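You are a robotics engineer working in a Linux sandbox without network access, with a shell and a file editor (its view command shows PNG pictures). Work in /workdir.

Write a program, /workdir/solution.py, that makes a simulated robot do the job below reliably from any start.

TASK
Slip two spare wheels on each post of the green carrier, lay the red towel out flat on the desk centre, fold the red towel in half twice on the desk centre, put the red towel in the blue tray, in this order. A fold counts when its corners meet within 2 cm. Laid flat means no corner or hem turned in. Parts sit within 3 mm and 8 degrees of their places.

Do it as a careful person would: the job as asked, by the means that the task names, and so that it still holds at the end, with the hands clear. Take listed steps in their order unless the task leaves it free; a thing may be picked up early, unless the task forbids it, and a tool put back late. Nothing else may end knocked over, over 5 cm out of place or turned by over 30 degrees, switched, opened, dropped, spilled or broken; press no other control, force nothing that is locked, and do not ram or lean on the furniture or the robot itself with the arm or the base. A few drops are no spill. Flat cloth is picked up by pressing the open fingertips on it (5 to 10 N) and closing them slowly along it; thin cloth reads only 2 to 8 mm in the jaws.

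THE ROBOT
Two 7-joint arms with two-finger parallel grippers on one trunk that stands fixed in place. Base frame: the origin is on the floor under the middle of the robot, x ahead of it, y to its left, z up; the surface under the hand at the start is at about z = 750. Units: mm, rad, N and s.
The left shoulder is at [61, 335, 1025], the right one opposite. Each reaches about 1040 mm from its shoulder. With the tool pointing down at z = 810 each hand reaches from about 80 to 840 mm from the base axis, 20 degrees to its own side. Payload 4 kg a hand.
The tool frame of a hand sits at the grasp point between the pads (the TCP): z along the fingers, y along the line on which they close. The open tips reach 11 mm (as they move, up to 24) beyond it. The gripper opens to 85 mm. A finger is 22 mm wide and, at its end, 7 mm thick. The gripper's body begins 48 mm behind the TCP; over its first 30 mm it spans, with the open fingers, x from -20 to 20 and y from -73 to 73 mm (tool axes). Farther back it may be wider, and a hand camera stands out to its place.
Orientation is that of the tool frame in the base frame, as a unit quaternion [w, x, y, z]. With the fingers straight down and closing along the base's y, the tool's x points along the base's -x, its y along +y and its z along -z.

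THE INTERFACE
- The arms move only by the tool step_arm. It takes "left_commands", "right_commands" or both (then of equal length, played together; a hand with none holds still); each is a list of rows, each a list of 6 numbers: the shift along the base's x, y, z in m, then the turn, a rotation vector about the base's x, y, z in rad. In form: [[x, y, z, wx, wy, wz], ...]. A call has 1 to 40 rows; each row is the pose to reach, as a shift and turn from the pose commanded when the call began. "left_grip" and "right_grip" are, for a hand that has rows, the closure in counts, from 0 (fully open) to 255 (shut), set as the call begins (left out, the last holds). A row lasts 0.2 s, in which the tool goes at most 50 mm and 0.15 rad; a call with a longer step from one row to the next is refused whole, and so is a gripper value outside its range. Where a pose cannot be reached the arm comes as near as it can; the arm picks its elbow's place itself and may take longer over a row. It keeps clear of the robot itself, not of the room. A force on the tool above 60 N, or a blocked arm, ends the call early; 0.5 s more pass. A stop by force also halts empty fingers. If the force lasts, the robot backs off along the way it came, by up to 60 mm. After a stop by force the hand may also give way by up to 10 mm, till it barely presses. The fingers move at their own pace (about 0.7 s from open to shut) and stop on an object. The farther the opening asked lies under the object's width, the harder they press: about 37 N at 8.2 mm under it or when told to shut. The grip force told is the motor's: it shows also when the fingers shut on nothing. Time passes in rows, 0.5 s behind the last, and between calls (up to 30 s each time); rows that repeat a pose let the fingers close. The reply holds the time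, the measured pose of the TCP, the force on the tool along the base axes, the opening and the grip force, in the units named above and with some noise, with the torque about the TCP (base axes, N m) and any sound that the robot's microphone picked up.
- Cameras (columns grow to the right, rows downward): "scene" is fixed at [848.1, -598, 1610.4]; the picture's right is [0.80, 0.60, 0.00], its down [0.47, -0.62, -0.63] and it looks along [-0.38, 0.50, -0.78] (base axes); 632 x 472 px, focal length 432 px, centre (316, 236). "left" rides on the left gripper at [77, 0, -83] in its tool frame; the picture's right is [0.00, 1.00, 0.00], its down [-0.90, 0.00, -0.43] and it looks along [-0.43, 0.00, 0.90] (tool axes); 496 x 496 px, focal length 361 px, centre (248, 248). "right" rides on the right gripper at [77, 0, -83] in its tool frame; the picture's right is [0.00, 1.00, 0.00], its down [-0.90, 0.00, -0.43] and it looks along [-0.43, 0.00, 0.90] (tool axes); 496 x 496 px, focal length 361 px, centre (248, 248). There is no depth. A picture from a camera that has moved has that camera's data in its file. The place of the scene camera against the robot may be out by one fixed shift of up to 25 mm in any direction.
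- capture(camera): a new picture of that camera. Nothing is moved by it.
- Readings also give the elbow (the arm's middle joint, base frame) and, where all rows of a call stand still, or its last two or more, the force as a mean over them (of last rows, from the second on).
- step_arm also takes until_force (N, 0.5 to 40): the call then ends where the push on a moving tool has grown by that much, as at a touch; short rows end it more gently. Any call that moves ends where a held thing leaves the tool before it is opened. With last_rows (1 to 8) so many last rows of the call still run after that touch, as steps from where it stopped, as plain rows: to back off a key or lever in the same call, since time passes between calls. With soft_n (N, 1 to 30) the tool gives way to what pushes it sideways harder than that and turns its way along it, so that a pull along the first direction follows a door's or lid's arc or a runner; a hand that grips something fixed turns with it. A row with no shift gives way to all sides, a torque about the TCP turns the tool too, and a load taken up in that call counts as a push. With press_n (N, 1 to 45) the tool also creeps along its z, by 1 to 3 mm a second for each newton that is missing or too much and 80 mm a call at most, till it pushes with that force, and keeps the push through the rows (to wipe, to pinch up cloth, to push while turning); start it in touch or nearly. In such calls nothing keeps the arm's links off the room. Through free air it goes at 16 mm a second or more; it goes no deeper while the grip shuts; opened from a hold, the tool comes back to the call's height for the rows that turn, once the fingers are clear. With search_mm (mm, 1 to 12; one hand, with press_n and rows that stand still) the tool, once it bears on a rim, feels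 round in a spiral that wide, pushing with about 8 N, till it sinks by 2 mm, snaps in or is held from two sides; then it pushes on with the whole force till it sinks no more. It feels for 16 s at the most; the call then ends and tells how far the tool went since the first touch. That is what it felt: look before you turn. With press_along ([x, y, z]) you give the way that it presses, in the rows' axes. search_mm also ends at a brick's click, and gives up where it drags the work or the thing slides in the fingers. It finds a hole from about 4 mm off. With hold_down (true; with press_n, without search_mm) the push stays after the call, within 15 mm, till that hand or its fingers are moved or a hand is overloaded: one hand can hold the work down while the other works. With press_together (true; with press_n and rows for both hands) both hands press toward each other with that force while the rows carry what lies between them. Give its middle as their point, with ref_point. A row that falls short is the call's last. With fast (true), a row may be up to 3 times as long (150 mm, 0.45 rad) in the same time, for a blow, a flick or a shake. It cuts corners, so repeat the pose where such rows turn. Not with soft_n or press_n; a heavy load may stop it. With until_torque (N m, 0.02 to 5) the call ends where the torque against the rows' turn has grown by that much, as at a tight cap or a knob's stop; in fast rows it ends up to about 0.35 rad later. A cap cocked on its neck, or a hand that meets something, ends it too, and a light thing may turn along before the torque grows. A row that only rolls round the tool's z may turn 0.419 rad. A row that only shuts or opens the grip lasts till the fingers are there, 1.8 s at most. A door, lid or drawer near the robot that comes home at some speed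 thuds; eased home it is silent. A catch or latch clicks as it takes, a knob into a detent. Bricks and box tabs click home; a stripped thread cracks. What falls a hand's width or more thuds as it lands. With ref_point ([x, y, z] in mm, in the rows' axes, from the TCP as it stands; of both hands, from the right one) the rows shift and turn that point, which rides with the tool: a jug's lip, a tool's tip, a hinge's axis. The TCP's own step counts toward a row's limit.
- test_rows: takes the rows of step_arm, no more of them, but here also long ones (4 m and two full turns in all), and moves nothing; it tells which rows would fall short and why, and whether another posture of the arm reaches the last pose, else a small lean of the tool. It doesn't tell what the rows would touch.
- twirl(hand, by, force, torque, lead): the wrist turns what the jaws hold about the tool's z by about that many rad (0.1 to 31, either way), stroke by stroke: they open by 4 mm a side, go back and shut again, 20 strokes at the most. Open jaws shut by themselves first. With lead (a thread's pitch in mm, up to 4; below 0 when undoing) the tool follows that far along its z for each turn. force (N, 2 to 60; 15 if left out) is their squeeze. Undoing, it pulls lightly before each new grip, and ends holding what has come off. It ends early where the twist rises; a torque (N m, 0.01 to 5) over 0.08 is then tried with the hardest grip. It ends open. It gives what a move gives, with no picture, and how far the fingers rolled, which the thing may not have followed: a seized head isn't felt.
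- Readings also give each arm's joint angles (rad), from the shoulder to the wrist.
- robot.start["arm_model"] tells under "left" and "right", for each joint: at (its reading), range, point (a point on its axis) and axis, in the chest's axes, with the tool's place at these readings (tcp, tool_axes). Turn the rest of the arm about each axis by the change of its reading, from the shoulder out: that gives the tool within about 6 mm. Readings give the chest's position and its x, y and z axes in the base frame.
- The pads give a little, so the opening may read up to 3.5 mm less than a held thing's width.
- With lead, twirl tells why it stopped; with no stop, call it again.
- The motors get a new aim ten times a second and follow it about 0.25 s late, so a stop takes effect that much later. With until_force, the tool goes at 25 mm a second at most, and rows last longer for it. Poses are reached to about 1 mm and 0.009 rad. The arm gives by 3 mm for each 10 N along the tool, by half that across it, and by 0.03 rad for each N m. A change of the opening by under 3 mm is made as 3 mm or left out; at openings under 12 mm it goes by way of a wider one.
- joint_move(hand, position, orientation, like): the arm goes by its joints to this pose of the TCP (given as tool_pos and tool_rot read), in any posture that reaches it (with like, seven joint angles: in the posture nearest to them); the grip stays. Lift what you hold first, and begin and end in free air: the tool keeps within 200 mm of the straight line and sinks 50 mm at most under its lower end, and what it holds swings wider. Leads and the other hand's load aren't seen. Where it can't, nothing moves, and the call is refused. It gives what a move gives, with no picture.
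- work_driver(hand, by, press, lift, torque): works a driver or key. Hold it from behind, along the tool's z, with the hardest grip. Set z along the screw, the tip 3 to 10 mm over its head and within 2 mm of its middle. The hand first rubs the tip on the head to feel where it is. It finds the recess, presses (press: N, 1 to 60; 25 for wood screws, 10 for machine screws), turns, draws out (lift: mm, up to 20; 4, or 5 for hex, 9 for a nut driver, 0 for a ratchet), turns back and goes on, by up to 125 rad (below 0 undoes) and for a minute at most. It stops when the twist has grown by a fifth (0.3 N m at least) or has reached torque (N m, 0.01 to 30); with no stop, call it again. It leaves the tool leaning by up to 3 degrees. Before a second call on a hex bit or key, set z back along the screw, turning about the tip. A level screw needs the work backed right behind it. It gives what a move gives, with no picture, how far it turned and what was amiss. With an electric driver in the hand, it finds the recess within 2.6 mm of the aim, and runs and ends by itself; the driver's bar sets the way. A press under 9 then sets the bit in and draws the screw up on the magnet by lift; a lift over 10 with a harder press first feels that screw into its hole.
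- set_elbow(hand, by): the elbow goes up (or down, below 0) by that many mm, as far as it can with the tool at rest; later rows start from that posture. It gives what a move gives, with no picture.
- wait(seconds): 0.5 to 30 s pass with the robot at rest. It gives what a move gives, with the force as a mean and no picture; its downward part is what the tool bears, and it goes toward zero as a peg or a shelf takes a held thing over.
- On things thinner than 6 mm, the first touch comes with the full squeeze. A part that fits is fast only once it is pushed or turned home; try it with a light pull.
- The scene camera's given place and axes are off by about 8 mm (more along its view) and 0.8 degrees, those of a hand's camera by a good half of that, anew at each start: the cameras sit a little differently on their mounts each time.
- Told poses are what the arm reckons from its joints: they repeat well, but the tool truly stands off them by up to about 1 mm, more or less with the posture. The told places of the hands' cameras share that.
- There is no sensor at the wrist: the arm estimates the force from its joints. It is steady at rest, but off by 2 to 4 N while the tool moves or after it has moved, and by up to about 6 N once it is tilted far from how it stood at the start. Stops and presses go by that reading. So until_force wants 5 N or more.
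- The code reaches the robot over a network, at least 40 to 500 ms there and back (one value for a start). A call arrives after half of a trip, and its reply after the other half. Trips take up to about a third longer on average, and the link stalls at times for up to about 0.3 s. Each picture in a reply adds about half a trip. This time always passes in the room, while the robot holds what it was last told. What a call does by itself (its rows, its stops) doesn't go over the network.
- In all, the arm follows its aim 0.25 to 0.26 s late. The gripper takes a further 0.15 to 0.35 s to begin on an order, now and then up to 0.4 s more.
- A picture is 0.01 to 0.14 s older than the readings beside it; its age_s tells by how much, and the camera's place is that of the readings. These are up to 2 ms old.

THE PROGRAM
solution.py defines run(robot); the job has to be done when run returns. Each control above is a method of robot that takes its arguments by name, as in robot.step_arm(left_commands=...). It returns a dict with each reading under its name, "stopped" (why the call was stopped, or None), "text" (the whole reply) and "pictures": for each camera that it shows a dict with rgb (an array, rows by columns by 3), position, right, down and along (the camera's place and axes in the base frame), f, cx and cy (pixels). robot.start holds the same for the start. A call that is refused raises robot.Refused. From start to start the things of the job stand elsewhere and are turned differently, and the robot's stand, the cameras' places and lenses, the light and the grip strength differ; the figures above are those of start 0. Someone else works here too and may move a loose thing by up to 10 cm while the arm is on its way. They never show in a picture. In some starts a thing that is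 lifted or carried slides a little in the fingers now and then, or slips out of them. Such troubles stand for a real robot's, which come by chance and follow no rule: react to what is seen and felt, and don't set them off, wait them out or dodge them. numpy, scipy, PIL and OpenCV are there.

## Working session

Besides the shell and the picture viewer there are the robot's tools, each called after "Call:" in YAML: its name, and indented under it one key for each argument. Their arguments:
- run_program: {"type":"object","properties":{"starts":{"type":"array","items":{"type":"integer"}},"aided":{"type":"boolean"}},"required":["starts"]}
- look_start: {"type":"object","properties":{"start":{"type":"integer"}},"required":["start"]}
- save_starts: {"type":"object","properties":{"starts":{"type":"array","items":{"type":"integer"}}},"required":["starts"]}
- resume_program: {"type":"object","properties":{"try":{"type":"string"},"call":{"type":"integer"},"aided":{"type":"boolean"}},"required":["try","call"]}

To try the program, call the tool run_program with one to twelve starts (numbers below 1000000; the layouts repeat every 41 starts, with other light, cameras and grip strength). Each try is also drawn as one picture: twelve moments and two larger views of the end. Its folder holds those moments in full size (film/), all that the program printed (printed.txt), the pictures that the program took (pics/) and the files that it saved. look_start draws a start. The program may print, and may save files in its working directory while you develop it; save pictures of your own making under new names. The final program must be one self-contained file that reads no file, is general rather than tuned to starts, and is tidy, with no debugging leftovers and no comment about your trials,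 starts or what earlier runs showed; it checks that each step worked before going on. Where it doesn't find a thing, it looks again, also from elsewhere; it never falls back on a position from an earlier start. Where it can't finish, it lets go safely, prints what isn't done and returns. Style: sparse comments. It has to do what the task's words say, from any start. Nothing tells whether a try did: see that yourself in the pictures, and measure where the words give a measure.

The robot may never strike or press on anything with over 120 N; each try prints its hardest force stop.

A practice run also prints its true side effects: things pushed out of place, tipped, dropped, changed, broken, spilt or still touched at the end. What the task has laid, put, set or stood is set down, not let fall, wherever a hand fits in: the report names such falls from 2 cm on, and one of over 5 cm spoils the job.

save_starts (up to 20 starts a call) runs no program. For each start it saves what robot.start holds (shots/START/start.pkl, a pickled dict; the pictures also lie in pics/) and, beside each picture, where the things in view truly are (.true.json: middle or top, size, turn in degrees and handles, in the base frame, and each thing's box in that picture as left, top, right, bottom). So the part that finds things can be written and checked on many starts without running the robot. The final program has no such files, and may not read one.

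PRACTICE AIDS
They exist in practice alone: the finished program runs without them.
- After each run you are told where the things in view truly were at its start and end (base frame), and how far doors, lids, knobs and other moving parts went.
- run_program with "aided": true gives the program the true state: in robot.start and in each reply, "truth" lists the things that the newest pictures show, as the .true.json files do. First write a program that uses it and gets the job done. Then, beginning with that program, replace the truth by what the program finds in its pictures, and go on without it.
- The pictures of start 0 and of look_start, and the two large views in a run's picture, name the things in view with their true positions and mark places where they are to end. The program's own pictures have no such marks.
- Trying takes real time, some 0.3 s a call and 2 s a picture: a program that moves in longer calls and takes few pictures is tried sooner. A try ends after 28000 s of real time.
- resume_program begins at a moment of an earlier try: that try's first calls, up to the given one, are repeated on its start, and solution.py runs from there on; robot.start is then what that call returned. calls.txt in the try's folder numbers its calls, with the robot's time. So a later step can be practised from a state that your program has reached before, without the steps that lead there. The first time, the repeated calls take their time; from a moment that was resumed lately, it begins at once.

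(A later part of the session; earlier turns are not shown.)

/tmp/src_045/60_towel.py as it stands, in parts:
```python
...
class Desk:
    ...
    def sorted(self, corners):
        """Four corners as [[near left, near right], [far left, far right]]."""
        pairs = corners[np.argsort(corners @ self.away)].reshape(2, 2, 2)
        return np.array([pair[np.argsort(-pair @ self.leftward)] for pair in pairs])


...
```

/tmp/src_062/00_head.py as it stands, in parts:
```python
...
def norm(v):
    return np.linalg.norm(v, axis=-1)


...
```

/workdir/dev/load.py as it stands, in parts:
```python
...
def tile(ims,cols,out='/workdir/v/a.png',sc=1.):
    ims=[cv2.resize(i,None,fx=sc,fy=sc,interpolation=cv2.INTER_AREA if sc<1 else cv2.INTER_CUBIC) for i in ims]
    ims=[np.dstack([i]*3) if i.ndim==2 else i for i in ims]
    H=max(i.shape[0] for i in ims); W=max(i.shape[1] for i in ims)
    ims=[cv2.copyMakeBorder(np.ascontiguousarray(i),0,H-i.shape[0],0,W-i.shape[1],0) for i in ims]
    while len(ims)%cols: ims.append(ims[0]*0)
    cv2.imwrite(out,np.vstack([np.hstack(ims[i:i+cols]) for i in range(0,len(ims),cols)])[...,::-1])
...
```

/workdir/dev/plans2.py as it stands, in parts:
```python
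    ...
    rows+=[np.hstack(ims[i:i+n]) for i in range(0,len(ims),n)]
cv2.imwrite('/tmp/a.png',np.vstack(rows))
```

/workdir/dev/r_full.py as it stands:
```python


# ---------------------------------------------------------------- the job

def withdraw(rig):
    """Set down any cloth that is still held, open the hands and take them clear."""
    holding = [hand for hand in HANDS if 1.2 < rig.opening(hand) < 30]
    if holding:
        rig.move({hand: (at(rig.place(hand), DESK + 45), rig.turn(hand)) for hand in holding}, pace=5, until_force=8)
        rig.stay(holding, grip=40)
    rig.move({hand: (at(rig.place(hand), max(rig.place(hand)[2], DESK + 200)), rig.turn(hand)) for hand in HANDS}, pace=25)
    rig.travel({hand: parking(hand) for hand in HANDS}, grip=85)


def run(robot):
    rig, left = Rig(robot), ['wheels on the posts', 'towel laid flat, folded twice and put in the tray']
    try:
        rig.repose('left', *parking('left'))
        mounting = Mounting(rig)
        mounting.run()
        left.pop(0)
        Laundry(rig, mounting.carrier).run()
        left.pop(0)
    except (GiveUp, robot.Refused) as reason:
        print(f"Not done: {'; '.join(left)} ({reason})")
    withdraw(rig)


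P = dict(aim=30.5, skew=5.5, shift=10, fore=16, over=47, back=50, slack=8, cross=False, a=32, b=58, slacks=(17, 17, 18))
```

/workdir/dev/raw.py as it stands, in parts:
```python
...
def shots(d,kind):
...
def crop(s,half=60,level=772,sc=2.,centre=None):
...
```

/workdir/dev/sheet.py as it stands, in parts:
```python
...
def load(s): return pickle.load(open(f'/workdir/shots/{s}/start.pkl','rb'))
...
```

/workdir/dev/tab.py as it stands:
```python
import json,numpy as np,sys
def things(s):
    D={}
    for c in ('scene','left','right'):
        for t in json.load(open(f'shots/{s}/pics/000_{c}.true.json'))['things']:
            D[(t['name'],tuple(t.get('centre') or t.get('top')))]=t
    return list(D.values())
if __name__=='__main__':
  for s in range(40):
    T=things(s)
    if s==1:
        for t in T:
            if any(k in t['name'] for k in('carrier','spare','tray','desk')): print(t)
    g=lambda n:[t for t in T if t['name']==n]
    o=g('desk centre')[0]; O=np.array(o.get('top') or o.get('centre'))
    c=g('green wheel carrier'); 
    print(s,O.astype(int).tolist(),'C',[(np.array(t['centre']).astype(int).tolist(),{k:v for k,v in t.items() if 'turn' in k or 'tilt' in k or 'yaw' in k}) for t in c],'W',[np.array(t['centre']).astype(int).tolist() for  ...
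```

```bash
cd /workdir; cat src/30_cloth.py; cat dev/raw.py; cat dev/r_full.py | head -3
```

```text
# ---------------------------------------------------------------- desk, tray and towel in pictures

HEM, SIDE = 280., 390.
TRAY = np.array([260., 200.])
Tip = namedtuple('Tip', 'index point inward score')
Shape = namedtuple('Shape', 'height sides slack notch area')
FLAT = Shape(3, (HEM, HEM, SIDE, SIDE), 16, 7, 103700)
HALVED = Shape(10, (188, 191, 280, 284), 13, 14, 51000)
STRIP = Shape(10, (133, 136, 390, 397), 13, 14, 50000)
QUARTERED = Shape(18, (131, 143, 194, 200), 14, 12, 25000)
STOWED = Shape(22, (133, 139, 188, 197), 18, 16, 24000)


def disc(radius):
    return cv2.getStructuringElement(cv2.MORPH_ELLIPSE, (2 * int(radius) + 1,) * 2)


def largest_patch(mask):
    outlines = cv2.findContours(mask.astype(np.uint8), cv2.RETR_EXTERNAL, cv2.CHAIN_APPROX_NONE)[0]
    return max(outlines, key=cv2.contourArea)[:, 0] if outlines else np.zeros((0, 2), np.int32)


def fit_line(points):
    line = cv2.fitLine(np.asarray(points, np.float32), cv2.DIST_HUBER, 0, .01, .01).ravel().astype(float)
    return line[2:], line[:2]


def meet(first, second):
    (p, a), (q, b) = first, second
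    return p + a * cross2(q - p, b) / (cross2(a, b) or 1e-9)


def step_edges(view):
    """Places at desk level where the picture turns sharply brighter, and in which direction."""
    grey = cv2.GaussianBlur(np.uint8(100 * np.log(view.rgb.min(2) / 25. + 1)), (0, 0), 1)
    rows, columns = np.nonzero((cv2.Canny(grey, 25, 50, L2gradient=True) > 0) & (cv2.erode(view.clear, disc(4)) > 0))
    pixels, slope = np.stack([columns, rows], 1), np.stack(np.gradient(grey.astype(float))[::-1], -1)[rows, columns]
    places = view.on_level(pixels, DESK)[:, :2]
    return places, left_of(unit(view.on_level(pixels + left_of(unit(slope)), DESK)[:, :2] - places))


def front_edge(views, things):
    """A point on the line before these things on which two views agree, and the direction away from the robot; or None."""
    edges, best = [step_edges(view) for view in views], (80, None, None)
    for away in toward(np.arange(-50, 50, .4) + heading(things[0])) if len(views) > 1 else ():
        facing = [places[brighter @ away > .94] for places, brighter in edges]
        depths = np.arange(-340, -40, 2.) + min(things @ away)
        votes = np.sort([np.convolve(np.histogram(p @ away, depths)[0], np.ones(3), 'same') for p in facing], 0)[-2]
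        if votes.max() > best[0]:
            points = np.concatenate(facing)
            best = votes.max(), points[abs(points @ away - depths[votes.argmax()] - 1) < 6], away
    if best[1] is None:
        return None
    point, along = fit_line(best[1])
    return point, left_of(along) * np.sign(left_of(along) @ best[2])


def spot_tray(view):
    """The tray's middle and long direction, or None unless its four sides are in view."""
    red, green, blue = cv2.split(cv2.GaussianBlur(view.rgb.astype(np.float32), (0, 0), 1))
    mask = cv2.morphologyEx((blue - red > .12 * blue + 4).astype(np.uint8), cv2.MORPH_OPEN, disc(1))
    patches = [view.on_level(outline[:, 0], DESK + 28)[:, :2].astype(np.float32)
               for outline in cv2.findContours(mask, cv2.RETR_EXTERNAL, cv2.CHAIN_APPROX_NONE)[0]
               if len(outline) > 100 and view.inside(outline[:, 0]).all()]
    for points in patches + [np.concatenate(pair) for pair in itertools.combinations(patches, 2)]:
        middle, (a, b), angle = cv2.minAreaRect(points)
        if np.all(abs([max(a, b), min(a, b)] - TRAY - 5) < 15):
            return np.array(middle), toward(angle + 90 * (a < b))
    return None


def redness(view):
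    red, green, blue = cv2.split(cv2.GaussianBlur(view.rgb.astype(np.float32), (0, 0), .6))
    return (red - green) / (red + 12) - .8 * np.maximum(green - blue, 0) / (red + 12)


class Towel:
    """The towel's outline on the desk, counter-clockwise in steps of 2 mm, and its stripes."""

    def __init__(self, view, middle, level=DESK + 3):
        self.plan = plan = Plan(middle, 420, 1.)
        red = plan.warp(view, redness(view), level) > .27
        red = cv2.morphologyEx(red.astype(np.uint8), cv2.MORPH_OPEN, disc(2))
        outline = largest_patch(cv2.morphologyEx(red, cv2.MORPH_CLOSE, disc(17)))
        self.mask = cv2.fillPoly(np.zeros_like(red), [outline], 1) if len(outline) else 0 * red
        self.area = float(self.mask.sum())
        self.found = self.area > 6000
        if not self.found:
            return
        self.light = plan.warp(view, view.rgb[..., 0], level).astype(np.float32)
        green = plan.warp(view, view.rgb[..., 1], level)
        stripes = (self.mask > red) & (green > 1.5 * np.median(green[red > 0]))
        self.stripes = cv2.morphologyEx(stripes.astype(np.uint8), cv2.MORPH_OPEN, disc(3))
        self.whole = not (cv2.dilate(self.mask, disc(4)) > plan.warp(view, view.clear, level)).any()
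        self.middle = plan.places(np.argwhere(self.mask).mean(0)[::-1])
        points = ndimage.gaussian_filter1d(plan.places(outline), 1.5, axis=0, mode='wrap')
        if cross2(points, np.roll(points, -1, 0)).sum() < 0:
            points = points[::-1]
        run = np.append(0, np.cumsum(norm(np.diff(points, axis=0))))
        self.outline = np.stack([np.interp(np.arange(0, run[-1], 2), run, p) for p in points.T], 1)
        self.to_stripe = cv2.distanceTransform(1 - self.stripes, cv2.DIST_L2, 3)

    def value(self, image, places):
        return sample(image, self.plan.cells(places))

    def bend(self, span):
        """By how many degrees the outline turns left within span mm of each of its points."""
        back, ahead = self.outline - np.roll(self.outline, span // 2, 0), np.roll(self.outline, -span // 2, 0) - self.outline
        return np.degrees(np.arctan2(cross2(back, ahead), (back * ahead).sum(1)))

    def tips(self):
        """The outline's points that may be corners, each with a score of about 1 for a true one."""
        sharp, mid, wide = self.bend(8), self.bend(20), self.bend(44)
        peaks = np.flatnonzero((mid == ndimage.maximum_filter1d(mid, 21, mode='wrap')) & (mid > 22))
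        shade = np.hypot(*np.gradient(cv2.GaussianBlur(np.log(self.light + 10), (0, 0), 1.5)))
        tips = []
        for i in peaks:
            point, edges = self.outline[i], unit(self.outline.take([i - 12, i + 12], 0, mode='wrap') - self.outline[i])
            inward = unit(left_of(edges[1] - edges[0]))
            patch = point + (np.arange(14, 46, 4)[:, None, None] * toward(heading(inward) + np.arange(-24, 25, 8))).reshape(-1, 2)
            pointed = np.clip((sharp.take(range(i - 2, i + 3), mode='wrap').max() - 25) / 35, 0, 1)
            square = 2 * np.exp(-((mid[i] - 85) / 30) ** 2) + np.exp(-((wide[i] - 88) / 30) ** 2)
            plain = np.clip((self.value(self.to_stripe, point[None])[0] - 20) / 40, 0, 1)
            smooth = np.clip(1.5 - self.value(shade, patch).mean() / .015, 0, 1)
            tips.append(Tip(i, point, inward, (pointed + square + plain + smooth) / 6))
        return tips

    def hem_score(self, a, b):
        """How much the outline from tip a to tip b looks like a short hem."""
        way = self.outline.take(range(a.index, b.index + len(self.outline) * (b.index < a.index)), 0, mode='wrap')
        length, gap = 2 * len(way), self.value(self.to_stripe, way)
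        return (np.interp(length, [100, 200, 255, 295, 340, 420], [0, .6, 1, 1, .4, 0])
                * np.interp(np.percentile(gap, 5), [3, 15, 50], [.15, .6, 1]))

    def quad(self):
        """The four corners, counter-clockwise, of the straight sides that fit the outline best."""
        corners = cv2.boxPoints(cv2.minAreaRect(self.outline.astype(np.float32))).astype(float)
        if cross2(corners[1] - corners[0], corners[2] - corners[1]) < 0:
            corners = corners[::-1]
        for _ in range(2):
            sides = np.roll(corners, -1, 0) - corners
            nearest = abs(cross2(unit(sides), self.outline[:, None] - corners)).argmin(1)
            if np.bincount(nearest, minlength=4).min() < 10:
                break
            lines = [fit_line(self.outline[nearest == k]) for k in range(4)]
            corners = np.array([meet(lines[k - 1], lines[k]) for k in range(4)])
        return corners

    def corner_near(self, guess, ahead, back):
        """Where the edges that run from about guess in these two directions meet."""
        lines = []
        for along in (ahead, back):
            offset = self.outline - guess
            on = (abs(offset @ along - 34) < 26) & (abs(cross2(along, offset)) < 16)
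            if on.sum() < 8:
                return guess
            point, direction = fit_line(self.outline[on])
            lines.append((point, direction if abs(direction @ along) > .95 else along))
        return meet(*lines)

    def corners(self):
        quad = self.quad()
        return np.array([self.corner_near(quad[k], unit(quad[(k + 1) % 4] - quad[k]), unit(quad[k - 1] - quad[k])) for k in range(4)])

    def has(self, shape):
        """Whether the outline is a full rectangle of this shape."""
        corners = self.corners()
        sides = np.sort(norm(np.roll(corners, -1, 0) - corners))
        notch = max(norm(self.outline - corner).min() for corner in corners)
        LOG('shape', shape.height, sides, notch, self.area)
        return abs(sides - shape.sides).max() <= shape.slack and notch <= shape.notch and self.area >= shape.area

    def outer_corners(self, corner, to_hem, to_side):
        """The corners of any layers that stand out near a corner."""
        close = self.outline[norm(self.outline - corner) < 55]
        return [close[(close @ (a * to_hem + b * to_side)).argmax()] for a, b in ((3, 1), (1, 1), (1, 2))] if len(close) else []


def inmost_edge(view, level, corner, outward, lengthwise):
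    """The inmost sharp line that runs beside a corner, as a point and a direction."""
    depths, runs, slopes = np.arange(-40, 16, .5), np.arange(-32, -5, 1.), np.arange(-.4, .41, .04)
    points = corner + (depths[:, None] + slopes[:, None, None] * runs)[..., None] * outward + runs[:, None] * lengthwise
    light = np.stack([sample(np.log(view.rgb[..., k] + 20.), view.project(at(points, level))) for k in (0, 1)])
    sharp = np.subtract(*(ndimage.gaussian_filter(light, (0, 0, blur, 1.5), (0, 0, 1, 0)) for blur in (1.6, 5)))
    sharp = np.maximum(*(np.percentile(sign * sharp, 25, 3) for sign in (1, -1))).max(0)
    strength = sharp.max(0)
    peaks = np.flatnonzero((strength >= min(.011, strength.max())) & (strength == ndimage.maximum_filter1d(strength, 15)))
    return corner + depths[peaks[0]] * outward, unit(lengthwise + slopes[sharp[:, peaks[0]].argmax()] * outward)


def layer_corners(view, corner, to_hem, to_side, level):
    """The corners of a folded towel's layers that show from straight above, the uppermost one last."""
    towel = Towel(view, corner, level)
    outer = towel.outer_corners(corner, to_hem, to_side) if towel.found else []
    if not outer:
        return None
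    top = outer[1]
    for _ in range(2):
        side = inmost_edge(view, level, top, to_side, to_hem)
        top = meet(side, inmost_edge(view, level, side[0], to_hem, to_side))
    return np.array([*outer, top])

"raw pictures (with camera data and truth) taken right before log lines of a kind"
from load import *
import re,ast
num=lambda l:[float(x) for x in re.findall(r'-?\d+\.?\d*',l)]
def shots(d,kind):
    d='/workdir/runs/'+d; F=sorted((f for f in glob.glob(d+'/pics/*.png') if not f.split('/')[-1].startswith('000')),key=lambda f:int(f.split('/')[-1].split('_')[0]))
    caps=[float(l.split()[1]) for l in open(d+'/calls.txt') if 'capture' in l]; out=[]; err={'left':np.zeros(6),'right':np.zeros(6)}; o=A=None
    if len(caps)!=len(F): return []
    for l in open(d+'/log.txt'):
        if l.startswith('  look'):
            t=ast.literal_eval(l[l.index('['):]); C=np.array(t[0][0],float) if t else None; clock=float(l.split()[2]); cam=l.split()[1]
        if l.startswith('calibrated'): v=num(l); err['right']=np.r_[v[1:4],np.radians(v[4:7])]
        if l.startswith('tray') and 'desk' in l: hd=num(l[l.index('desk'):])[0]; A=A if A is not None else np.array([toward(hd),toward(hd+90)])
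        if l.startswith('frame'): A=unit(np.reshape(num(l),(2,2)))
        if l.startswith('matched'):
            err['left']=np.array(num(l)[3:9])
            if C is not None: P=C[:,:2]@A.T; k=np.argsort(P[:,0]); n,f=k[:2],k[2:]; f=f[np.argsort(-P[f,1])]; n=n[np.argsort(-P[n,1])]; o=[f[0],n[0],n[1],f[1]]
        if re.match(kind,l) and C is not None:
            f=F[np.argmin(abs(np.array(caps)-clock))]
            out.append(dict(clock=clock,C=C[o] if o else C,A=A,line=l,file=f,err=err[cam].copy(),name=d.split('/')[-1].replace('_start','/')))
    return out
def crop(s,half=60,level=772,sc=2.,centre=None):
    v=View(pic(s['file']),s['err']); c=s['C'][:,:2].mean(0)-(half-35)*s['A'].sum(0) if centre is None else centre
    g=(np.arange(2*half*sc)/sc-half); pts=c-g[:,None,None]*s['A'][0]-g[None,:,None]*s['A'][1]
    im=cv2.remap(v.rgb,v.project(at(pts,level)).astype(np.float32),None,cv2.INTER_CUBIC)
    for q,col in zip(s['C'],((0,0,255),(0,255,0),(255,255,0),(0,0,0))):
        q=v.on_level(v.project(q),level)[:2]; cv2.circle(im,tuple(np.round((half-((q-c)@s['A'].T)[::-1])*sc).astype(int).tolist()),2,col,-1)
    cv2.putText(im,'%s %d'%(s['name'],s['clock']),(3,12),0,.4,(0,0,255),1)
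    return im


# ---------------------------------------------------------------- the job
```

```bash
cd /workdir; cat src/10_view.py src/40_rig.py; ls runs | tail -30; ls dev
```

```text
# ---------------------------------------------------------------- cameras

class View:
    """A picture with its camera's place, corrected by the mount's error (shift in mm, turn in rad)."""

    def __init__(self, picture, error=np.zeros(6)):
        self.rgb = np.ascontiguousarray(np.asarray(picture['rgb'])[..., :3], np.uint8)
        self.f = float(picture['f'])
        self.centre = np.array([picture['cx'], picture['cy']], float) - .5
        axes = np.array([picture['right'], picture['down'], picture['along']], float).T
        self.told = np.array(picture['position'], float), Rot.from_matrix(axes).as_matrix()
        self.clear = np.ones(self.rgb.shape[:2], np.uint8)
        self.correct(error)

    def correct(self, error):
        place, axes = self.told
        self.place = place + axes @ error[:3]
        self.axes = axes @ Rot.from_rotvec(error[3:]).as_matrix()

    def project(self, points):
        q = (np.asarray(points, float) - self.place) @ self.axes
        return self.centre + self.f * q[..., :2] / np.maximum(q[..., 2:], 1.)

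    def rays(self, pixels):
        return unit(at((np.asarray(pixels, float) - self.centre) / self.f, 1.) @ self.axes.T)

    def on_level(self, pixels, z):
        rays = self.rays(pixels)
        return self.place + rays * (z - self.place[2]) / np.minimum(rays[..., 2:], -1e-3)

    def inside(self, pixels, margin=3):
        size = np.array(self.rgb.shape[1::-1])
        return np.all((pixels >= margin) & (pixels <= size - 1 - margin), -1)

    def hide_fingers(self, place, turn, opening):
        gap = opening / 2 - 1.5
        for side in (-1, 1):
            for box in (((-13, 13), (gap, gap + 11), (-30, tip_length(opening) + 2)), ((-21, 21), (gap, gap + 32), (-55, -22)),
                        ((-21, 21), (0, 75), (-60, -47))):
                corners = place + turn.apply(np.array(list(itertools.product(*box))) * [1, side, 1])
                cv2.fillConvexPoly(self.clear, cv2.convexHull(self.project(corners).clip(-3000, 3000).astype(np.int32)), 0)

    def size_of(self, mm, point):
        return mm * self.f / max((point - self.place) @ self.axes[:, 2], 1.)


def sample(image, pixels):
    return ndimage.map_coordinates(image, [pixels[..., 1], pixels[..., 0]], order=1, mode='nearest', output=float)


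def triangulate(places, rays, track):
    across = np.eye(3) - rays[:, :, None] * rays[:, None, :]
    a, b = np.zeros((track.max() + 1, 3, 3)), np.zeros((track.max() + 1, 3))
    np.add.at(a, track, across)
    np.add.at(b, track, np.einsum('nij,nj->ni', across, places))
    return np.linalg.solve(a + 1e-9 * np.eye(3), b[..., None])[..., 0]


class Plan:
    """A square grid on the desk, seen from above."""

    def __init__(self, middle, half, step=1.):
        self.origin, self.step, self.n = np.asarray(middle, float)[:2] - half, step, int(2 * half / step)

    def places(self, cells):
        return self.origin + np.asarray(cells, float) * self.step

    def cells(self, places):
        return (np.asarray(places, float)[..., :2] - self.origin) / self.step

    def grid(self):
        return self.places(np.stack(np.meshgrid(np.arange(self.n), np.arange(self.n)), -1))

    def warp(self, view, image, z):
        pixels = view.project(at(self.grid(), z)).astype(np.float32)
        return cv2.remap(image, pixels, None, cv2.INTER_LINEAR)


def feature_tracks(views, middle):
    """Rows of (track, view, column, row) for marks on the desk that three or more views share."""
    plan, level, flat, clear = Plan(middle, 300, .75), DESK + 12, [], []
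    for view in views:
        grey = np.log(plan.warp(view, view.rgb[..., 1], level).astype(np.float32) + 25)
        flat.append(np.clip(128 + 200 * (cv2.GaussianBlur(grey, (0, 0), 1.2) - cv2.GaussianBlur(grey, (0, 0), 7)), 0, 255).astype(np.uint8))
        clear.append(cv2.erode(plan.warp(view, view.clear, level), np.ones((21, 21))))
    marks = cv2.goodFeaturesToTrack(flat[0], 300, .02, 8, mask=clear[0], blockSize=7)
    if marks is None:
        return np.zeros((0, 4))
    rows, count = [], np.zeros(len(marks))
    for n, view in enumerate(views):
        there, found, _ = cv2.calcOpticalFlowPyrLK(flat[0], flat[n], marks, None, winSize=(17, 17), maxLevel=3)
        back = cv2.calcOpticalFlowPyrLK(flat[n], flat[0], there, None, winSize=(17, 17), maxLevel=3)[0]
        good = (found[:, 0] > 0) & (norm(back - marks)[:, 0] < .4) & (sample(clear[n], there[:, 0]) > .5)
        for k in np.flatnonzero(good):
            a, b = (cv2.getRectSubPix(im, (15, 15), tuple(map(float, p[k, 0]))) for im, p in ((flat[0], marks), (flat[n], there)))
            if cv2.matchTemplate(a, b, cv2.TM_CCOEFF_NORMED)[0, 0] > .85:
                rows.append((k, n, *view.project(at(plan.places(there[k, 0]), level))))
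                count[k] += 1
    return np.array([r for r in rows if count[r[0]] >= 3]).reshape(-1, 4)


def mount_error(views, middle):
    """The error of a hand camera's mount that makes its views agree, or None."""
    rows = feature_tracks(views, middle)

    def misses(error):
        places, rays, seen = np.zeros((len(rows), 3)), np.zeros((len(rows), 3)), np.zeros((len(rows), 2))
        for n, view in enumerate(views):
            view.correct(error)
            places[index == n], rays[index == n] = view.place, view.rays(rows[index == n, 2:])
        points = triangulate(places, rays, track)[track]
        for n, view in enumerate(views):
            seen[index == n] = view.project(points[index == n])
        return seen - rows[:, 2:]

    error, spread = np.zeros(6), np.array([5, 5, 5, .005, .005, .005])
    for limit in (3., 1.5, 1., 1.):
        if len(set(rows[:, 0])) < 12:
            return None
        track, index = np.unique(rows[:, 0], return_inverse=True)[1], rows[:, 1]
        error = least_squares(lambda e: np.append(misses(e), .4 * e / spread), error, x_scale=spread,
                              loss='cauchy', f_scale=limit / 2).x
        rows = rows[~np.isin(track, track[norm(misses(error)) > limit])]
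    return error


# ---------------------------------------------------------------- arms

FAR, NEAR = 695., 300.
OUTWARD = {'left': 1, 'right': -1}
HAND_BALLS = np.array([[0, 0, 12, 13], [0, 20, 12, 13], [0, -20, 12, 13], [0, 30, -15, 18], [0, -30, -15, 18], [0, 38, -45, 25], [0, -38, -45, 25],
                       [0, 0, -80, 44], [80, 0, -92, 28], [0, 0, -130, 44], [50, 22, -172, 25], [50, -22, -172, 25], [0, 0, -180, 46],
                       [0, 0, -235, 46], [0, 0, -300, 56]], float)


def pointing(side, tilt=0.):
    """Fingers down, the camera toward the heading side, the fingers tilted toward it."""
    return Rot.from_euler('ZYX', [side, -tilt, 180], degrees=True)


def bearing(hand, point):
    return heading(np.asarray(point)[:2] - SHOULDER[hand][:2])


def wrist(place, turn):
    return place - 310 * turn.apply(UP)


def stretch(hand, place, turn):
    return norm(wrist(place, turn) - SHOULDER[hand])


def balls(place, turn):
    """The middles of the balls that stand for a hand."""
    return place[..., None, :] + HAND_BALLS[:, :3] @ np.swapaxes(turn.as_matrix(), -1, -2)


def gap(first, second):
    """The room between two hands, given as balls."""
    return (norm(first[..., None, :] - second[..., None, :, :]) - HAND_BALLS[:, 3:] - HAND_BALLS[:, 3]).min((-1, -2))


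def reaching(hand, tips, turn):
    """The pose with the shut fingertips at a point, leaned as little as the arm's reach allows."""
    leans = np.array(sorted(range(-30, 73, 2), key=abs))
    turns = Rot.from_rotvec(np.radians(leans)[:, None] * at(toward(bearing(hand, tips) - 90), 0)) * turn
    places = tips - turns.apply(24 * UP)
    reach = stretch(hand, places, turns)
    best = np.maximum(np.maximum(reach - FAR + 12, NEAR + 12 - reach), 0).argmin()
    return places[best], turns[best]


def lean_and_side(hand, place, turn):
    """A turn as lean and camera heading, counted so that the camera never swings past the shoulder."""
    lean = swing(-UP, turn.apply(UP))
    side, away = heading((lean.inv() * turn).apply([1, 0, 0])), bearing(hand, wrist(place, turn))
    return np.append(lean.as_rotvec(), np.radians(away + (side - away + 180) % 360 - 180))


def turn_of(lean_and_side):
    return Rot.from_rotvec(lean_and_side[:3]) * pointing(np.degrees(lean_and_side[3]))


def viewpoint(hand, target, distance, side, tilt=25., above=0.):
    """The pose within reach, with about this tilt, that shows the target so many degrees above the picture's middle."""
    poses, sight = [], Rot.from_euler('y', above, degrees=True).apply(LENS_ALONG)
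    for t in range(-15, 81 - int(above), 2):
        turn = pointing(side, t)
        place = target - turn.apply(LENS_AT + distance * sight)
        place = place + turn.apply(sight) * max(0, DESK + 125 - place[2]) / turn.apply(sight)[2]
        reach = stretch(hand, place, turn)
        poses.append((abs(t - tilt) + 5 * max(reach - FAR, NEAR + 20 - reach, 0), place, turn))
    return min(poses, key=lambda p: p[0])[1:]


class Rig:
    """The robot, with moves to absolute poses and corrected cameras."""

    def __init__(self, robot):
        self.robot, self.state = robot, dict(robot.start)
        self.errors = {camera: np.zeros(6) for camera in (*HANDS, 'scene')}

    def call(self, name, **arguments):
        reply = getattr(self.robot, name)(**arguments)
        self.state.update(reply)
        LOG('  stop', self.state['clock'], reply['stopped'][:110]) if reply.get('stopped') else None
        LOG('  SHORT', self.state['clock'], [l[:200] for l in reply['text'].split('\n') if 'reach' in l]) if 'reach' in reply['text'] else None
        return reply

    def place(self, hand):
        return np.array(self.state[hand + '_tool_pos'], float)

    def turn(self, hand):
        return Rot.from_quat(np.roll(self.state[hand + '_tool_rot'], -1))

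    def pose(self, hand):
        return self.place(hand), self.turn(hand)

    def opening(self, hand):
        return float(self.state[hand + '_width'])

    def rows(self, ways, pace, hold):
        rows, last = {hand: [] for hand in ways}, {hand: self.pose(hand) for hand in ways}
        for goals in zip(*ways.values()):
            legs, n = {}, 1
            for hand, (place, turn) in zip(ways, goals):
                a, b = lean_and_side(hand, *last[hand]), lean_and_side(hand, place, turn)
                if abs(b[3] - a[3]) > 5.7:
                    b[3] -= np.sign(b[3] - a[3]) * 2 * np.pi
                legs[hand] = np.append(last[hand][0], a), np.append(place, b)
                n = max(n, norm(place - last[hand][0]) / pace, (norm(b[:3] - a[:3]) + abs(b[3] - a[3])) / .135)
                last[hand] = place, turn
            for hand, (a, b) in legs.items():
                for x in np.linspace(a, b, int(np.ceil(n)) + 1)[1:]:
                    rows[hand].append((x[:3], turn_of(x[3:])))
        return {hand: way + way[-1:] * hold for hand, way in rows.items()}

    def follow(self, ways, pace=40., hold=0, grip=None, **options):
        """Lead each hand through its list of poses. Returns why the move was stopped, or None."""
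        rows, start = self.rows(ways, pace, hold), {hand: self.pose(hand) for hand in ways}
        while any(rows.values()):
            steps = {hand: np.array([[*(p - start[hand][0]) / 1000, *(r * start[hand][1].inv()).as_rotvec()]
                                     for p, r in way[:40]]) for hand, way in rows.items()}
            n = min(np.append(norm(s[:, 3:]) > 2.9, True).argmax() for s in steps.values())
            orders = {hand + '_commands': s[:n].tolist() for hand, s in steps.items()}
            for hand in ways:
                opening = grip.get(hand) if isinstance(grip, dict) else grip
                if opening is not None:
                    orders[hand + '_grip'] = int(np.interp(opening, [0, 45.6, 85.2], [228, 120, 0])) if opening else 255
            stopped = self.call('step_arm', **orders, **options).get('stopped')
            if stopped:
                return stopped
            start, rows = {hand: way[n - 1] for hand, way in rows.items()}, {hand: way[n:] for hand, way in rows.items()}
        return None

    def move(self, goals, **options):
        return self.follow({hand: [pose] for hand, pose in goals.items()}, **options)

    def room(self, ways):
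        """The least room between the hands while they follow these ways."""
        rows = self.rows({hand: ways.get(hand, [self.pose(hand)] * len(next(iter(ways.values())))) for hand in HANDS}, 25., 0)
        return min(gap(balls(*a), balls(*b)) for a, b in zip(*rows.values()))

    def travel(self, goals, **options):
        """Move both hands through free air, together or in the order that keeps them apart."""
        orders = [{hand: [goals[hand]] for hand in HANDS}]
        orders += [{first: [goals[first]] * 2, second: [self.pose(second), goals[second]]} for first, second in (HANDS, HANDS[::-1])]
        return self.follow(max(orders, key=lambda ways: round(min(self.room(ways), 40) / 4)), **options)

    def shift(self, shifts, **options):
        return self.move({hand: (self.place(hand) + by, self.turn(hand)) for hand, by in shifts.items()}, **options)

    def stay(self, hands, **options):
        return self.shift({hand: 0 for hand in hands}, **options)

    def settle(self, goals, within=.8, **options):
        """Move, and correct till the hands are there."""
        for _ in range(4):
            stopped = self.move(goals, hold=1, **options)
            if stopped or all(norm(self.place(h) - p) < within and (self.turn(h) * r.inv()).magnitude() < .02 for h, (p, r) in goals.items()):
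                return stopped
        return None

    def repose(self, hand, place, turn):
        """Go to a pose with the elbow up and the wrist in the middle of its range."""
        base = np.radians(bearing(hand, wrist(place, turn))) * (1 if hand == 'right' else -1)
        try:
            self.call('joint_move', hand=hand, position=place.tolist(), orientation=np.roll(turn.as_quat(), 1).tolist(),
                      like=[float(base), .6, 0., 1.4, 0., 1.2, 0.])
        except self.robot.Refused:
            self.move({hand: (place, turn)})

    def unwind(self):
        """Give the plain posture back to an arm whose joints have drifted toward their ends."""
        for hand in HANDS:
            LOG('joints', hand, np.array(self.state[hand + '_joint angles']))
            if np.any(np.abs(self.state[hand + '_joint angles'])[:5:2] > [1.9, 1.3, 2.2]):
                self.repose(hand, *self.pose(hand))
                LOG('joints anew', hand, np.array(self.state[hand + '_joint angles']))

    def look(self, camera):
        """A picture, taken with the camera at rest."""
        for _ in range(5):
            before = self.pose(camera) if camera in HANDS else None
            picture = self.call('capture', camera=camera)['pictures'][camera]
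            if before is None or (norm(self.place(camera) - before[0]) < .45 and (self.turn(camera) * before[1].inv()).magnitude() < .004):
                break
        view = View(picture, self.errors[camera])
        if camera in HANDS:
            view.hide_fingers(*self.pose(camera), self.opening(camera))
        LOG('  look', camera, self.state['clock'], [(t['own_corners'], t['lies_open'], t['top_z']) for t in self.state.get('truth', []) if t['name'] == 'red towel'])
        return view

    def look_from(self, hand, pose, **options):
        self.move({hand: pose}, hold=2, **options)
        return self.look(hand)

    def calibrate(self, hand, middle):
        away, views = bearing(hand, middle), []
        for distance, side, tilt, aside in ((380, 0, 25, 0), (300, -65, 25, -40), (260, 0, 25, -90), (260, 0, 5, 0),
                                            (260, 0, 45, 0), (260, 0, 25, 90), (300, 65, 25, 40)):
            pose = viewpoint(hand, middle + at(aside * toward(away + 90), 0), distance, away + side, tilt)
            if stretch(hand, *pose) < FAR + 15:
                views.append(self.look_from(hand, pose))
        error = mount_error(views, middle) if len(views) > 2 else None
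        if error is not None:
            self.errors[hand] = error
        LOG('calibrated', hand, len(views), self.errors[hand][:3], np.degrees(self.errors[hand][3:]))


def parking(hand):
    return np.array([430., 480. * OUTWARD[hand], 1080.]), pointing(20 * OUTWARD[hand], 10)


061_start85
061_start86
061_start87
061_start88
061_start89
061_start90
062_start108
062_start128
062_start149
062_start40
062_start80
062_start82
062_start83
062_start84
062_start85
062_start87
062_start88
062_start90
063_start108
063_start128
063_start149
063_start26
063_start46
063_start5
063_start67
063_start79
063_start84
063_start86
063_start87
063_start89
base0.py
base1.py
crop.py
data.py
e1.py
e10.py
e11.py
e12.py
e2.py
e3.py
e4.py
e5.py
e6.py
e7.py
e8.py
e9.py
f2.py
g1.py
g2.py
g3.py
h1.py
heaps.py
load.py
m.py
means.py
mk.py
mount1.npy
mount11.npy
mount13.npy
mount14.npy
mount23.npy
mount5.npy
opt.py
p2.py
pin.py
pk.py
plans.py
plans2.py
r_cycle.py
r_full.py
r_pinch.py
r_stow.py
r_towel.py
r_wheels.py
raw.py
s.sh
s1.py
sheet.py
st.py
st2.py
sum.py
t_cal.py
t_car.py
t_chk.py
t_choose.py
t_cu.py
t_cu2.py
t_edge.py
t_gap.py
t_lane.py
t_lay.py
t_lc.py
t_left.py
t_seen.py
t_st.py
t_top.py
t_tuck.py
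t_tw.py
t_wh.py
tab.py
x1.py
x2.py
x3.py
x4.py
x5.py
x6.py
```

```bash
cd /workdir; for d in 063_start5 063_start26 063_start46 063_start67 063_start108 063_start128 063_start149 063_start87; do echo == $d; grep -E "^(tray|hem|laid|placed)" runs/$d/log.txt | head -12 | cut -c1-200; done; cat dev/load.py
```

```text
== 063_start5
tray (([ 709.26, -215.62]), ([-0.7 ,  0.71])) desk -45.02 [ 503.1  -507.64  750.  ]
laid [2.9, 3.1] {'left': (216.79), 'right': (702.55)}
hem 216.86 231.71
placed [  -4.42  126.96    4.88 -145.75] [ 391.67  142.19  402.34 -134.61] 98.76
laid [0.0, 3.6] {'left': (213.38), 'right': (700.97)}
laid [6.8] {'right': (685.73)}
laid [3.1, 4.0] {'left': (216.34), 'right': (702.35)}
hem 216.15 221.14
laid [2.9, 4.0] {'left': (218.05), 'right': (703.08)}
hem 218.26 221.21
placed [  33.12  128.23   30.4  -146.41] [ 433.85  129.99  427.66 -147.82] 92.92
tray (([ 709.25, -215.65]), ([-0.7 ,  0.71])) desk -45.02 [ 503.1  -507.64  750.  ]
== 063_start26
tray (([ 715.36, -279.11]), ([-0.61,  0.79])) desk -44.92 [ 516.41 -561.86  750.  ]
laid [4.0] {'right': (643.38)}
laid [4.9] {'right': (643.38)}
laid [3.6] {'right': (643.38)}
laid [3.6, 4.0] {'left': (169.28), 'right': (657.24)}
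hem 169.76 184.03
laid [4.0] {'right': (643.38)}
laid [3.6] {'right': (643.38)}
laid [5.9, 6.5] {'left': (158.63), 'right': (655.10)}
hem 157.95 201.78
laid [4.0] {'right': (643.38)}
laid [0.0, 4.0] {'left': (157.67), 'right': (654.81)}
== 063_start46
tray (([ 710.33, -216.78]), ([-0.7 ,  0.71])) desk -45.11 [ 503.16 -508.68  750.  ]
laid [3.2, 2.9] {'left': (213.96), 'right': (701.29)}
hem 213.78 231.47
placed [  -2.86  131.58    0.32 -141.11] [ 392.24  137.56  398.54 -136.8 ] 101.59
placed [  -9.52  128.99   -8.18 -141.9 ] [ 382.98  132.7   382.78 -141.38] 99.78
placed [ -16.22  125.28  -18.86 -140.68] [ 373.86  123.38  363.01 -151.43] 94.03
laid [4.0] {'right': (685.25)}
laid [6.8] {'right': (685.25)}
laid [4.0, 4.4] {'left': (213.37), 'right': (701.01)}
hem 213.51 233.27
placed [   7.88  155.07   -3.87 -118.91] [ 403.75  141.4   396.02 -136.46] 96.99
laid [3.6] {'right': (685.25)}
== 063_start67
tray (([ 716.53, -281.09]), ([-0.61,  0.79])) desk -45.14 [ 515.83 -565.97  750.  ]
laid [5.3] {'right': (641.75)}
laid [5.3] {'right': (641.75)}
laid [3.1, 3.1] {'left': (160.42), 'right': (654.63)}
hem 160.89 207.76
laid [4.1] {'right': (641.75)}
laid [4.1, 4.3] {'left': (152.92), 'right': (652.69)}
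hem 153.82 157.77
laid [3.1, 4.1] {'left': (160.48), 'right': (654.65)}
hem 159.32 171.29
placed [  21.51  138.13   22.51 -137.64] [ 416.52  138.61  423.61 -135.83] 88.67
tray (([ 716.75, -280.9 ]), ([-0.61,  0.79])) desk -45.14 [ 515.83 -565.97  750.  ]
== 063_start108
tray (([ 715.81, -279.28]), ([-0.61,  0.79])) desk -44.99 [ 516.79 -563.5   750.  ]
laid [4.4] {'right': (642.20)}
laid [4.4] {'right': (642.20)}
laid [3.9] {'right': (642.20)}
laid [2.9] {'right': (642.20)}
laid [3.9] {'right': (642.20)}
laid [4.4, 4.4] {'left': (165.02), 'right': (655.72)}
hem 164.14 200.02
laid [2.3, 3.9] {'left': (163.76), 'right': (655.51)}
hem 163.89 180.56
placed [  10.12  121.8    14.02 -153.29] [ 402.64  135.12  412.09 -139.56] 99.75
== 063_start128
tray (([ 709.45, -214.6 ]), ([-0.7 ,  0.71])) desk -44.91 [ 504.01 -507.31  750.  ]
laid [0.0, 3.6] {'left': (218.46), 'right': (702.49)}
laid [2.3] {'right': (684.95)}
laid [4.4] {'right': (684.95)}
laid [4.0] {'right': (684.95)}
laid [5.6] {'right': (684.95)}
laid [3.2, 3.6] {'left': (208.57), 'right': (697.75)}
hem 208.69 230.23
laid [3.6, 4.0] {'left': (212.19), 'right': (699.64)}
hem 211.80 206.98
laid [2.9, 4.0] {'left': (210.94), 'right': (699.00)}
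hem 211.05 210.25
== 063_start149
tray (([ 715.74, -278.33]), ([-0.61,  0.79])) desk -44.91 [ 517.66 -562.95  750.  ]
laid [4.1] {'right': (641.69)}
laid [4.3] {'right': (641.69)}
laid [3.5] {'right': (641.69)}
laid [3.2, 4.1] {'left': (159.22), 'right': (654.02)}
hem 158.71 184.84
placed [  18.31  154.05   -2.97 -117.76] [ 409.32  130.26  396.06 -136.8 ] 83.31
laid [3.5, 4.3] {'left': (162.53), 'right': (654.79)}
hem 162.97 170.06
placed [  47.07  157.77   29.38 -114.29] [ 440.97  137.41  426.55 -139.93] 77.25
laid [3.2, 4.1] {'left': (162.26), 'right': (654.74)}
hem 161.90 190.68
== 063_start87
tray (([ 707.56, -215.87]), ([-0.7 ,  0.71])) desk -45.00 [ 501.78 -506.76  750.  ]
laid [2.5, 3.2] {'left': (218.41), 'right': (704.12)}
hem 219.73 238.39
placed [  -2.3   127.09    1.41 -145.95] [ 394.23  134.07  397.95 -140.95] 97.42
laid [0.5, 4.0] {'left': (220.93), 'right': (705.14)}
laid [3.2, 4.8] {'left': (213.38), 'right': (701.76)}
hem 213.76 250.38
laid [5.2, 3.2] {'left': (214.34), 'right': (702.24)}
hem 213.62 225.64
laid [6.5] {'right': (687.32)}
laid [4.5, 5.2] {'left': (217.79), 'right': (703.86)}
hem 218.65 231.20
import json,glob,cv2,numpy as np,sys,os,time
np.set_printoptions(precision=2,suppress=True,linewidth=200)
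def lib(*parts):
    ns={}
    for f in sorted(glob.glob('/workdir/src/*.py')):
        exec(compile(open(f).read(),f,'exec'),ns)
    return ns
globals().update({k:v for k,v in lib().items() if not k.startswith('__')})
def pic(f):
    d=json.load(open(f[:-4]+'.json')); d['rgb']=cv2.imread(f)[...,::-1]; return d
def pics(run,cam): return sorted(glob.glob(f'/workdir/runs/{run}/pics/*_{cam}.png'))
sys.path.insert(0,'/workdir/dev')
from tab import things
def tile(ims,cols,out='/workdir/v/a.png',sc=1.):
    ims=[cv2.resize(i,None,fx=sc,fy=sc,interpolation=cv2.INTER_AREA if sc<1 else cv2.INTER_CUBIC) for i in ims]
    ims=[np.dstack([i]*3) if i.ndim==2 else i for i in ims]
    H=max(i.shape[0] for i in ims); W=max(i.shape[1] for i in ims)
    ims=[cv2.copyMakeBorder(np.ascontiguousarray(i),0,H-i.shape[0],0,W-i.shape[1],0) for i in ims]
    while len(ims)%cols: ims.append(ims[0]*0)
    cv2.imwrite(out,np.vstack([np.hstack(ims[i:i+cols]) for i in range(0,len(ims),cols)])[...,::-1])
def toolpose(v):
    place,axes=v.told
    M=np.array([[0,1,0],[-.903,0,-.43],[-.43,0,.903]]).T
    R=Rot.from_matrix(axes@np.linalg.inv(M)); return place-R.apply(LENS_AT),R
def hview(f,e=np.zeros(6),w=85):
    v=View(pic(f),e); v.hide_fingers(*toolpose(v),w); return v
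def drawtowel(v,t,truth=None,half=260,extra=()):
    im=t.plan.warp(v,v.rgb,753).copy(); P=lambda p:tuple(np.round(t.plan.cells(p)).astype(int))
    im[(t.plan.warp(v,v.clear,753)==0)]//=2
    if not t.found: return im
    cv2.polylines(im,[np.round(t.plan.cells(t.outline)).astype(np.int32)],True,(0,160,255),1)
    im[t.stripes>0]=(im[t.stripes>0]*[.6,1,1]).astype(np.uint8)
    for k in t.tips(): cv2.circle(im,P(k.point),int(2+10*k.score),(0,200,0),1)
    if truth is not None:
        for c in truth: cv2.circle(im,P(np.array(c)),4,(0,0,255),-1)
    for a,b,c in extra: cv2.line(im,P(a),P(b),c,2)
    c=np.round(t.plan.cells(t.middle)); im=cv2.getRectSubPix(im,(2*half,2*half),(float(c[0]),float(c[1])))
    return np.ascontiguousarray(im.transpose(1,0,2)[::-1,::-1])
```

```bash
cd /workdir/dev; cat > t_sm.py <<'E'
from raw import *
import pickle
S=[]
for d in sorted(os.listdir('/workdir/runs')):
    if d[:3] in ('061','062','063'):
        for kind in ('closeup desk','closeup tray'):
            try: L=shots(d,kind)
            except Exception as e: L=[]
            for s in L:
                s['kind']=kind[8:]; C=s['C'][:,:2]; s['max']=norm(C[:,None]-C).max(); S.append(s)
pickle.dump(S,open('/tmp/S.pkl','wb'))
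for i,s in enumerate(S): print(i,s['name'],s['kind'],int(s['clock']),round(s['max']),end=' | ')
E
python t_sm.py
```

```text
0 061/40 desk 590 20 | 1 061/40 desk 854 14 | 2 061/40 tray 915 51 | 3 061/79 desk 871 17 | 4 061/79 tray 929 15 | 5 061/80 desk 684 22 | 6 061/82 desk 323 15 | 7 061/82 desk 527 17 | 8 061/82 tray 585 17 | 9 061/83 desk 420 25 | 10 061/83 desk 861 22 | 11 061/83 desk 1381 19 | 12 061/83 tray 488 47 | 13 061/83 tray 1448 16 | 14 061/84 desk 508 21 | 15 061/85 desk 322 16 | 16 061/85 tray 380 10 | 17 061/86 desk 387 17 | 18 061/86 tray 451 13 | 19 061/88 desk 530 19 | 20 061/88 tray 597 51 | 21 061/89 desk 393 18 | 22 061/89 tray 451 18 | 23 061/90 desk 823 17 | 24 061/90 tray 891 17 | 25 062/128 desk 350 18 | 26 062/128 tray 415 25 | 27 062/149 desk 438 84 | 28 062/40 desk 310 15 | 29 062/40 desk 566 13 | 30 062/40 tray 368 9 | 31 062/40 tray 625 15 | 32 062/80 desk 211 15 | 33 062/80 desk 545 15 | 34 062/80 tray 267 13 | 35 062/80 tray 601 10 | 36 062/82 desk 488 11 | 37 062/82 tray 543 11 | 38 062/83 desk 251 11 | 39 062/83 desk 583 22 | 40 062/83 tray 321 12 | 41 062/83 tray 650 20 | 42 062/84 desk 169 15 | 43 062/84 desk 524 15 | 44 062/84 tray 228 11 | 45 062/84 tray 578 13 | 46 062/85 desk 206 12 | 47 062/85 desk 571 15 | 48 062/85 tray 260 10 | 49 062/85 tray 624 12 | 50 062/87 desk 381 12 | 51 062/87 tray 445 16 | 52 062/88 desk 217 12 | 53 062/88 desk 564 14 | 54 062/88 tray 277 16 | 55 062/88 tray 623 9 | 56 062/90 desk 281 19 | 57 062/90 tray 346 16 | 58 063/108 desk 484 39 | 59 063/149 desk 530 18 | 60 063/149 tray 593 18 | 61 063/5 desk 456 18 | 62 063/5 tray 515 16 | 63 063/67 desk 558 24 | 64 063/67 tray 615 30 | 65 063/79 desk 205 23 | 66 063/79 tray 262 24 | 67 063/84 desk 241 13 | 68 063/84 desk 530 20 | 69 063/84 tray 297 39 | 70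 063/84 tray 587 14 | 71 063/86 desk 234 13 | 72 063/86 tray 295 13 | 73 063/89 desk 244 116 | 74 063/89 tray 302 114 | 
```

```bash
cd /workdir/dev; cat > t_sm2.py <<'E'
from raw import *
import pickle
S=pickle.load(open('/tmp/S.pkl','rb'))
idx=[int(a) for a in sys.argv[1:]]
ims=[]
for i in idx:
    s=S[i]; C=s['C'][:,:2]; c=np.median(C,0)
    im=crop(s,115,772,1.3,c-70*s['A'][0]-55*s['A'][1]); cv2.putText(im,'%d max %d'%(i,s['max']),(3,290),0,.5,(255,255,0),1); ims.append(im)
tile(ims,5,'/tmp/a.png')
E
python t_sm2.py 69 73 74 2 12 20 66 30 31 34 35 37 40 41 44 45 48 49 51 54
```

```text
(no output)
```

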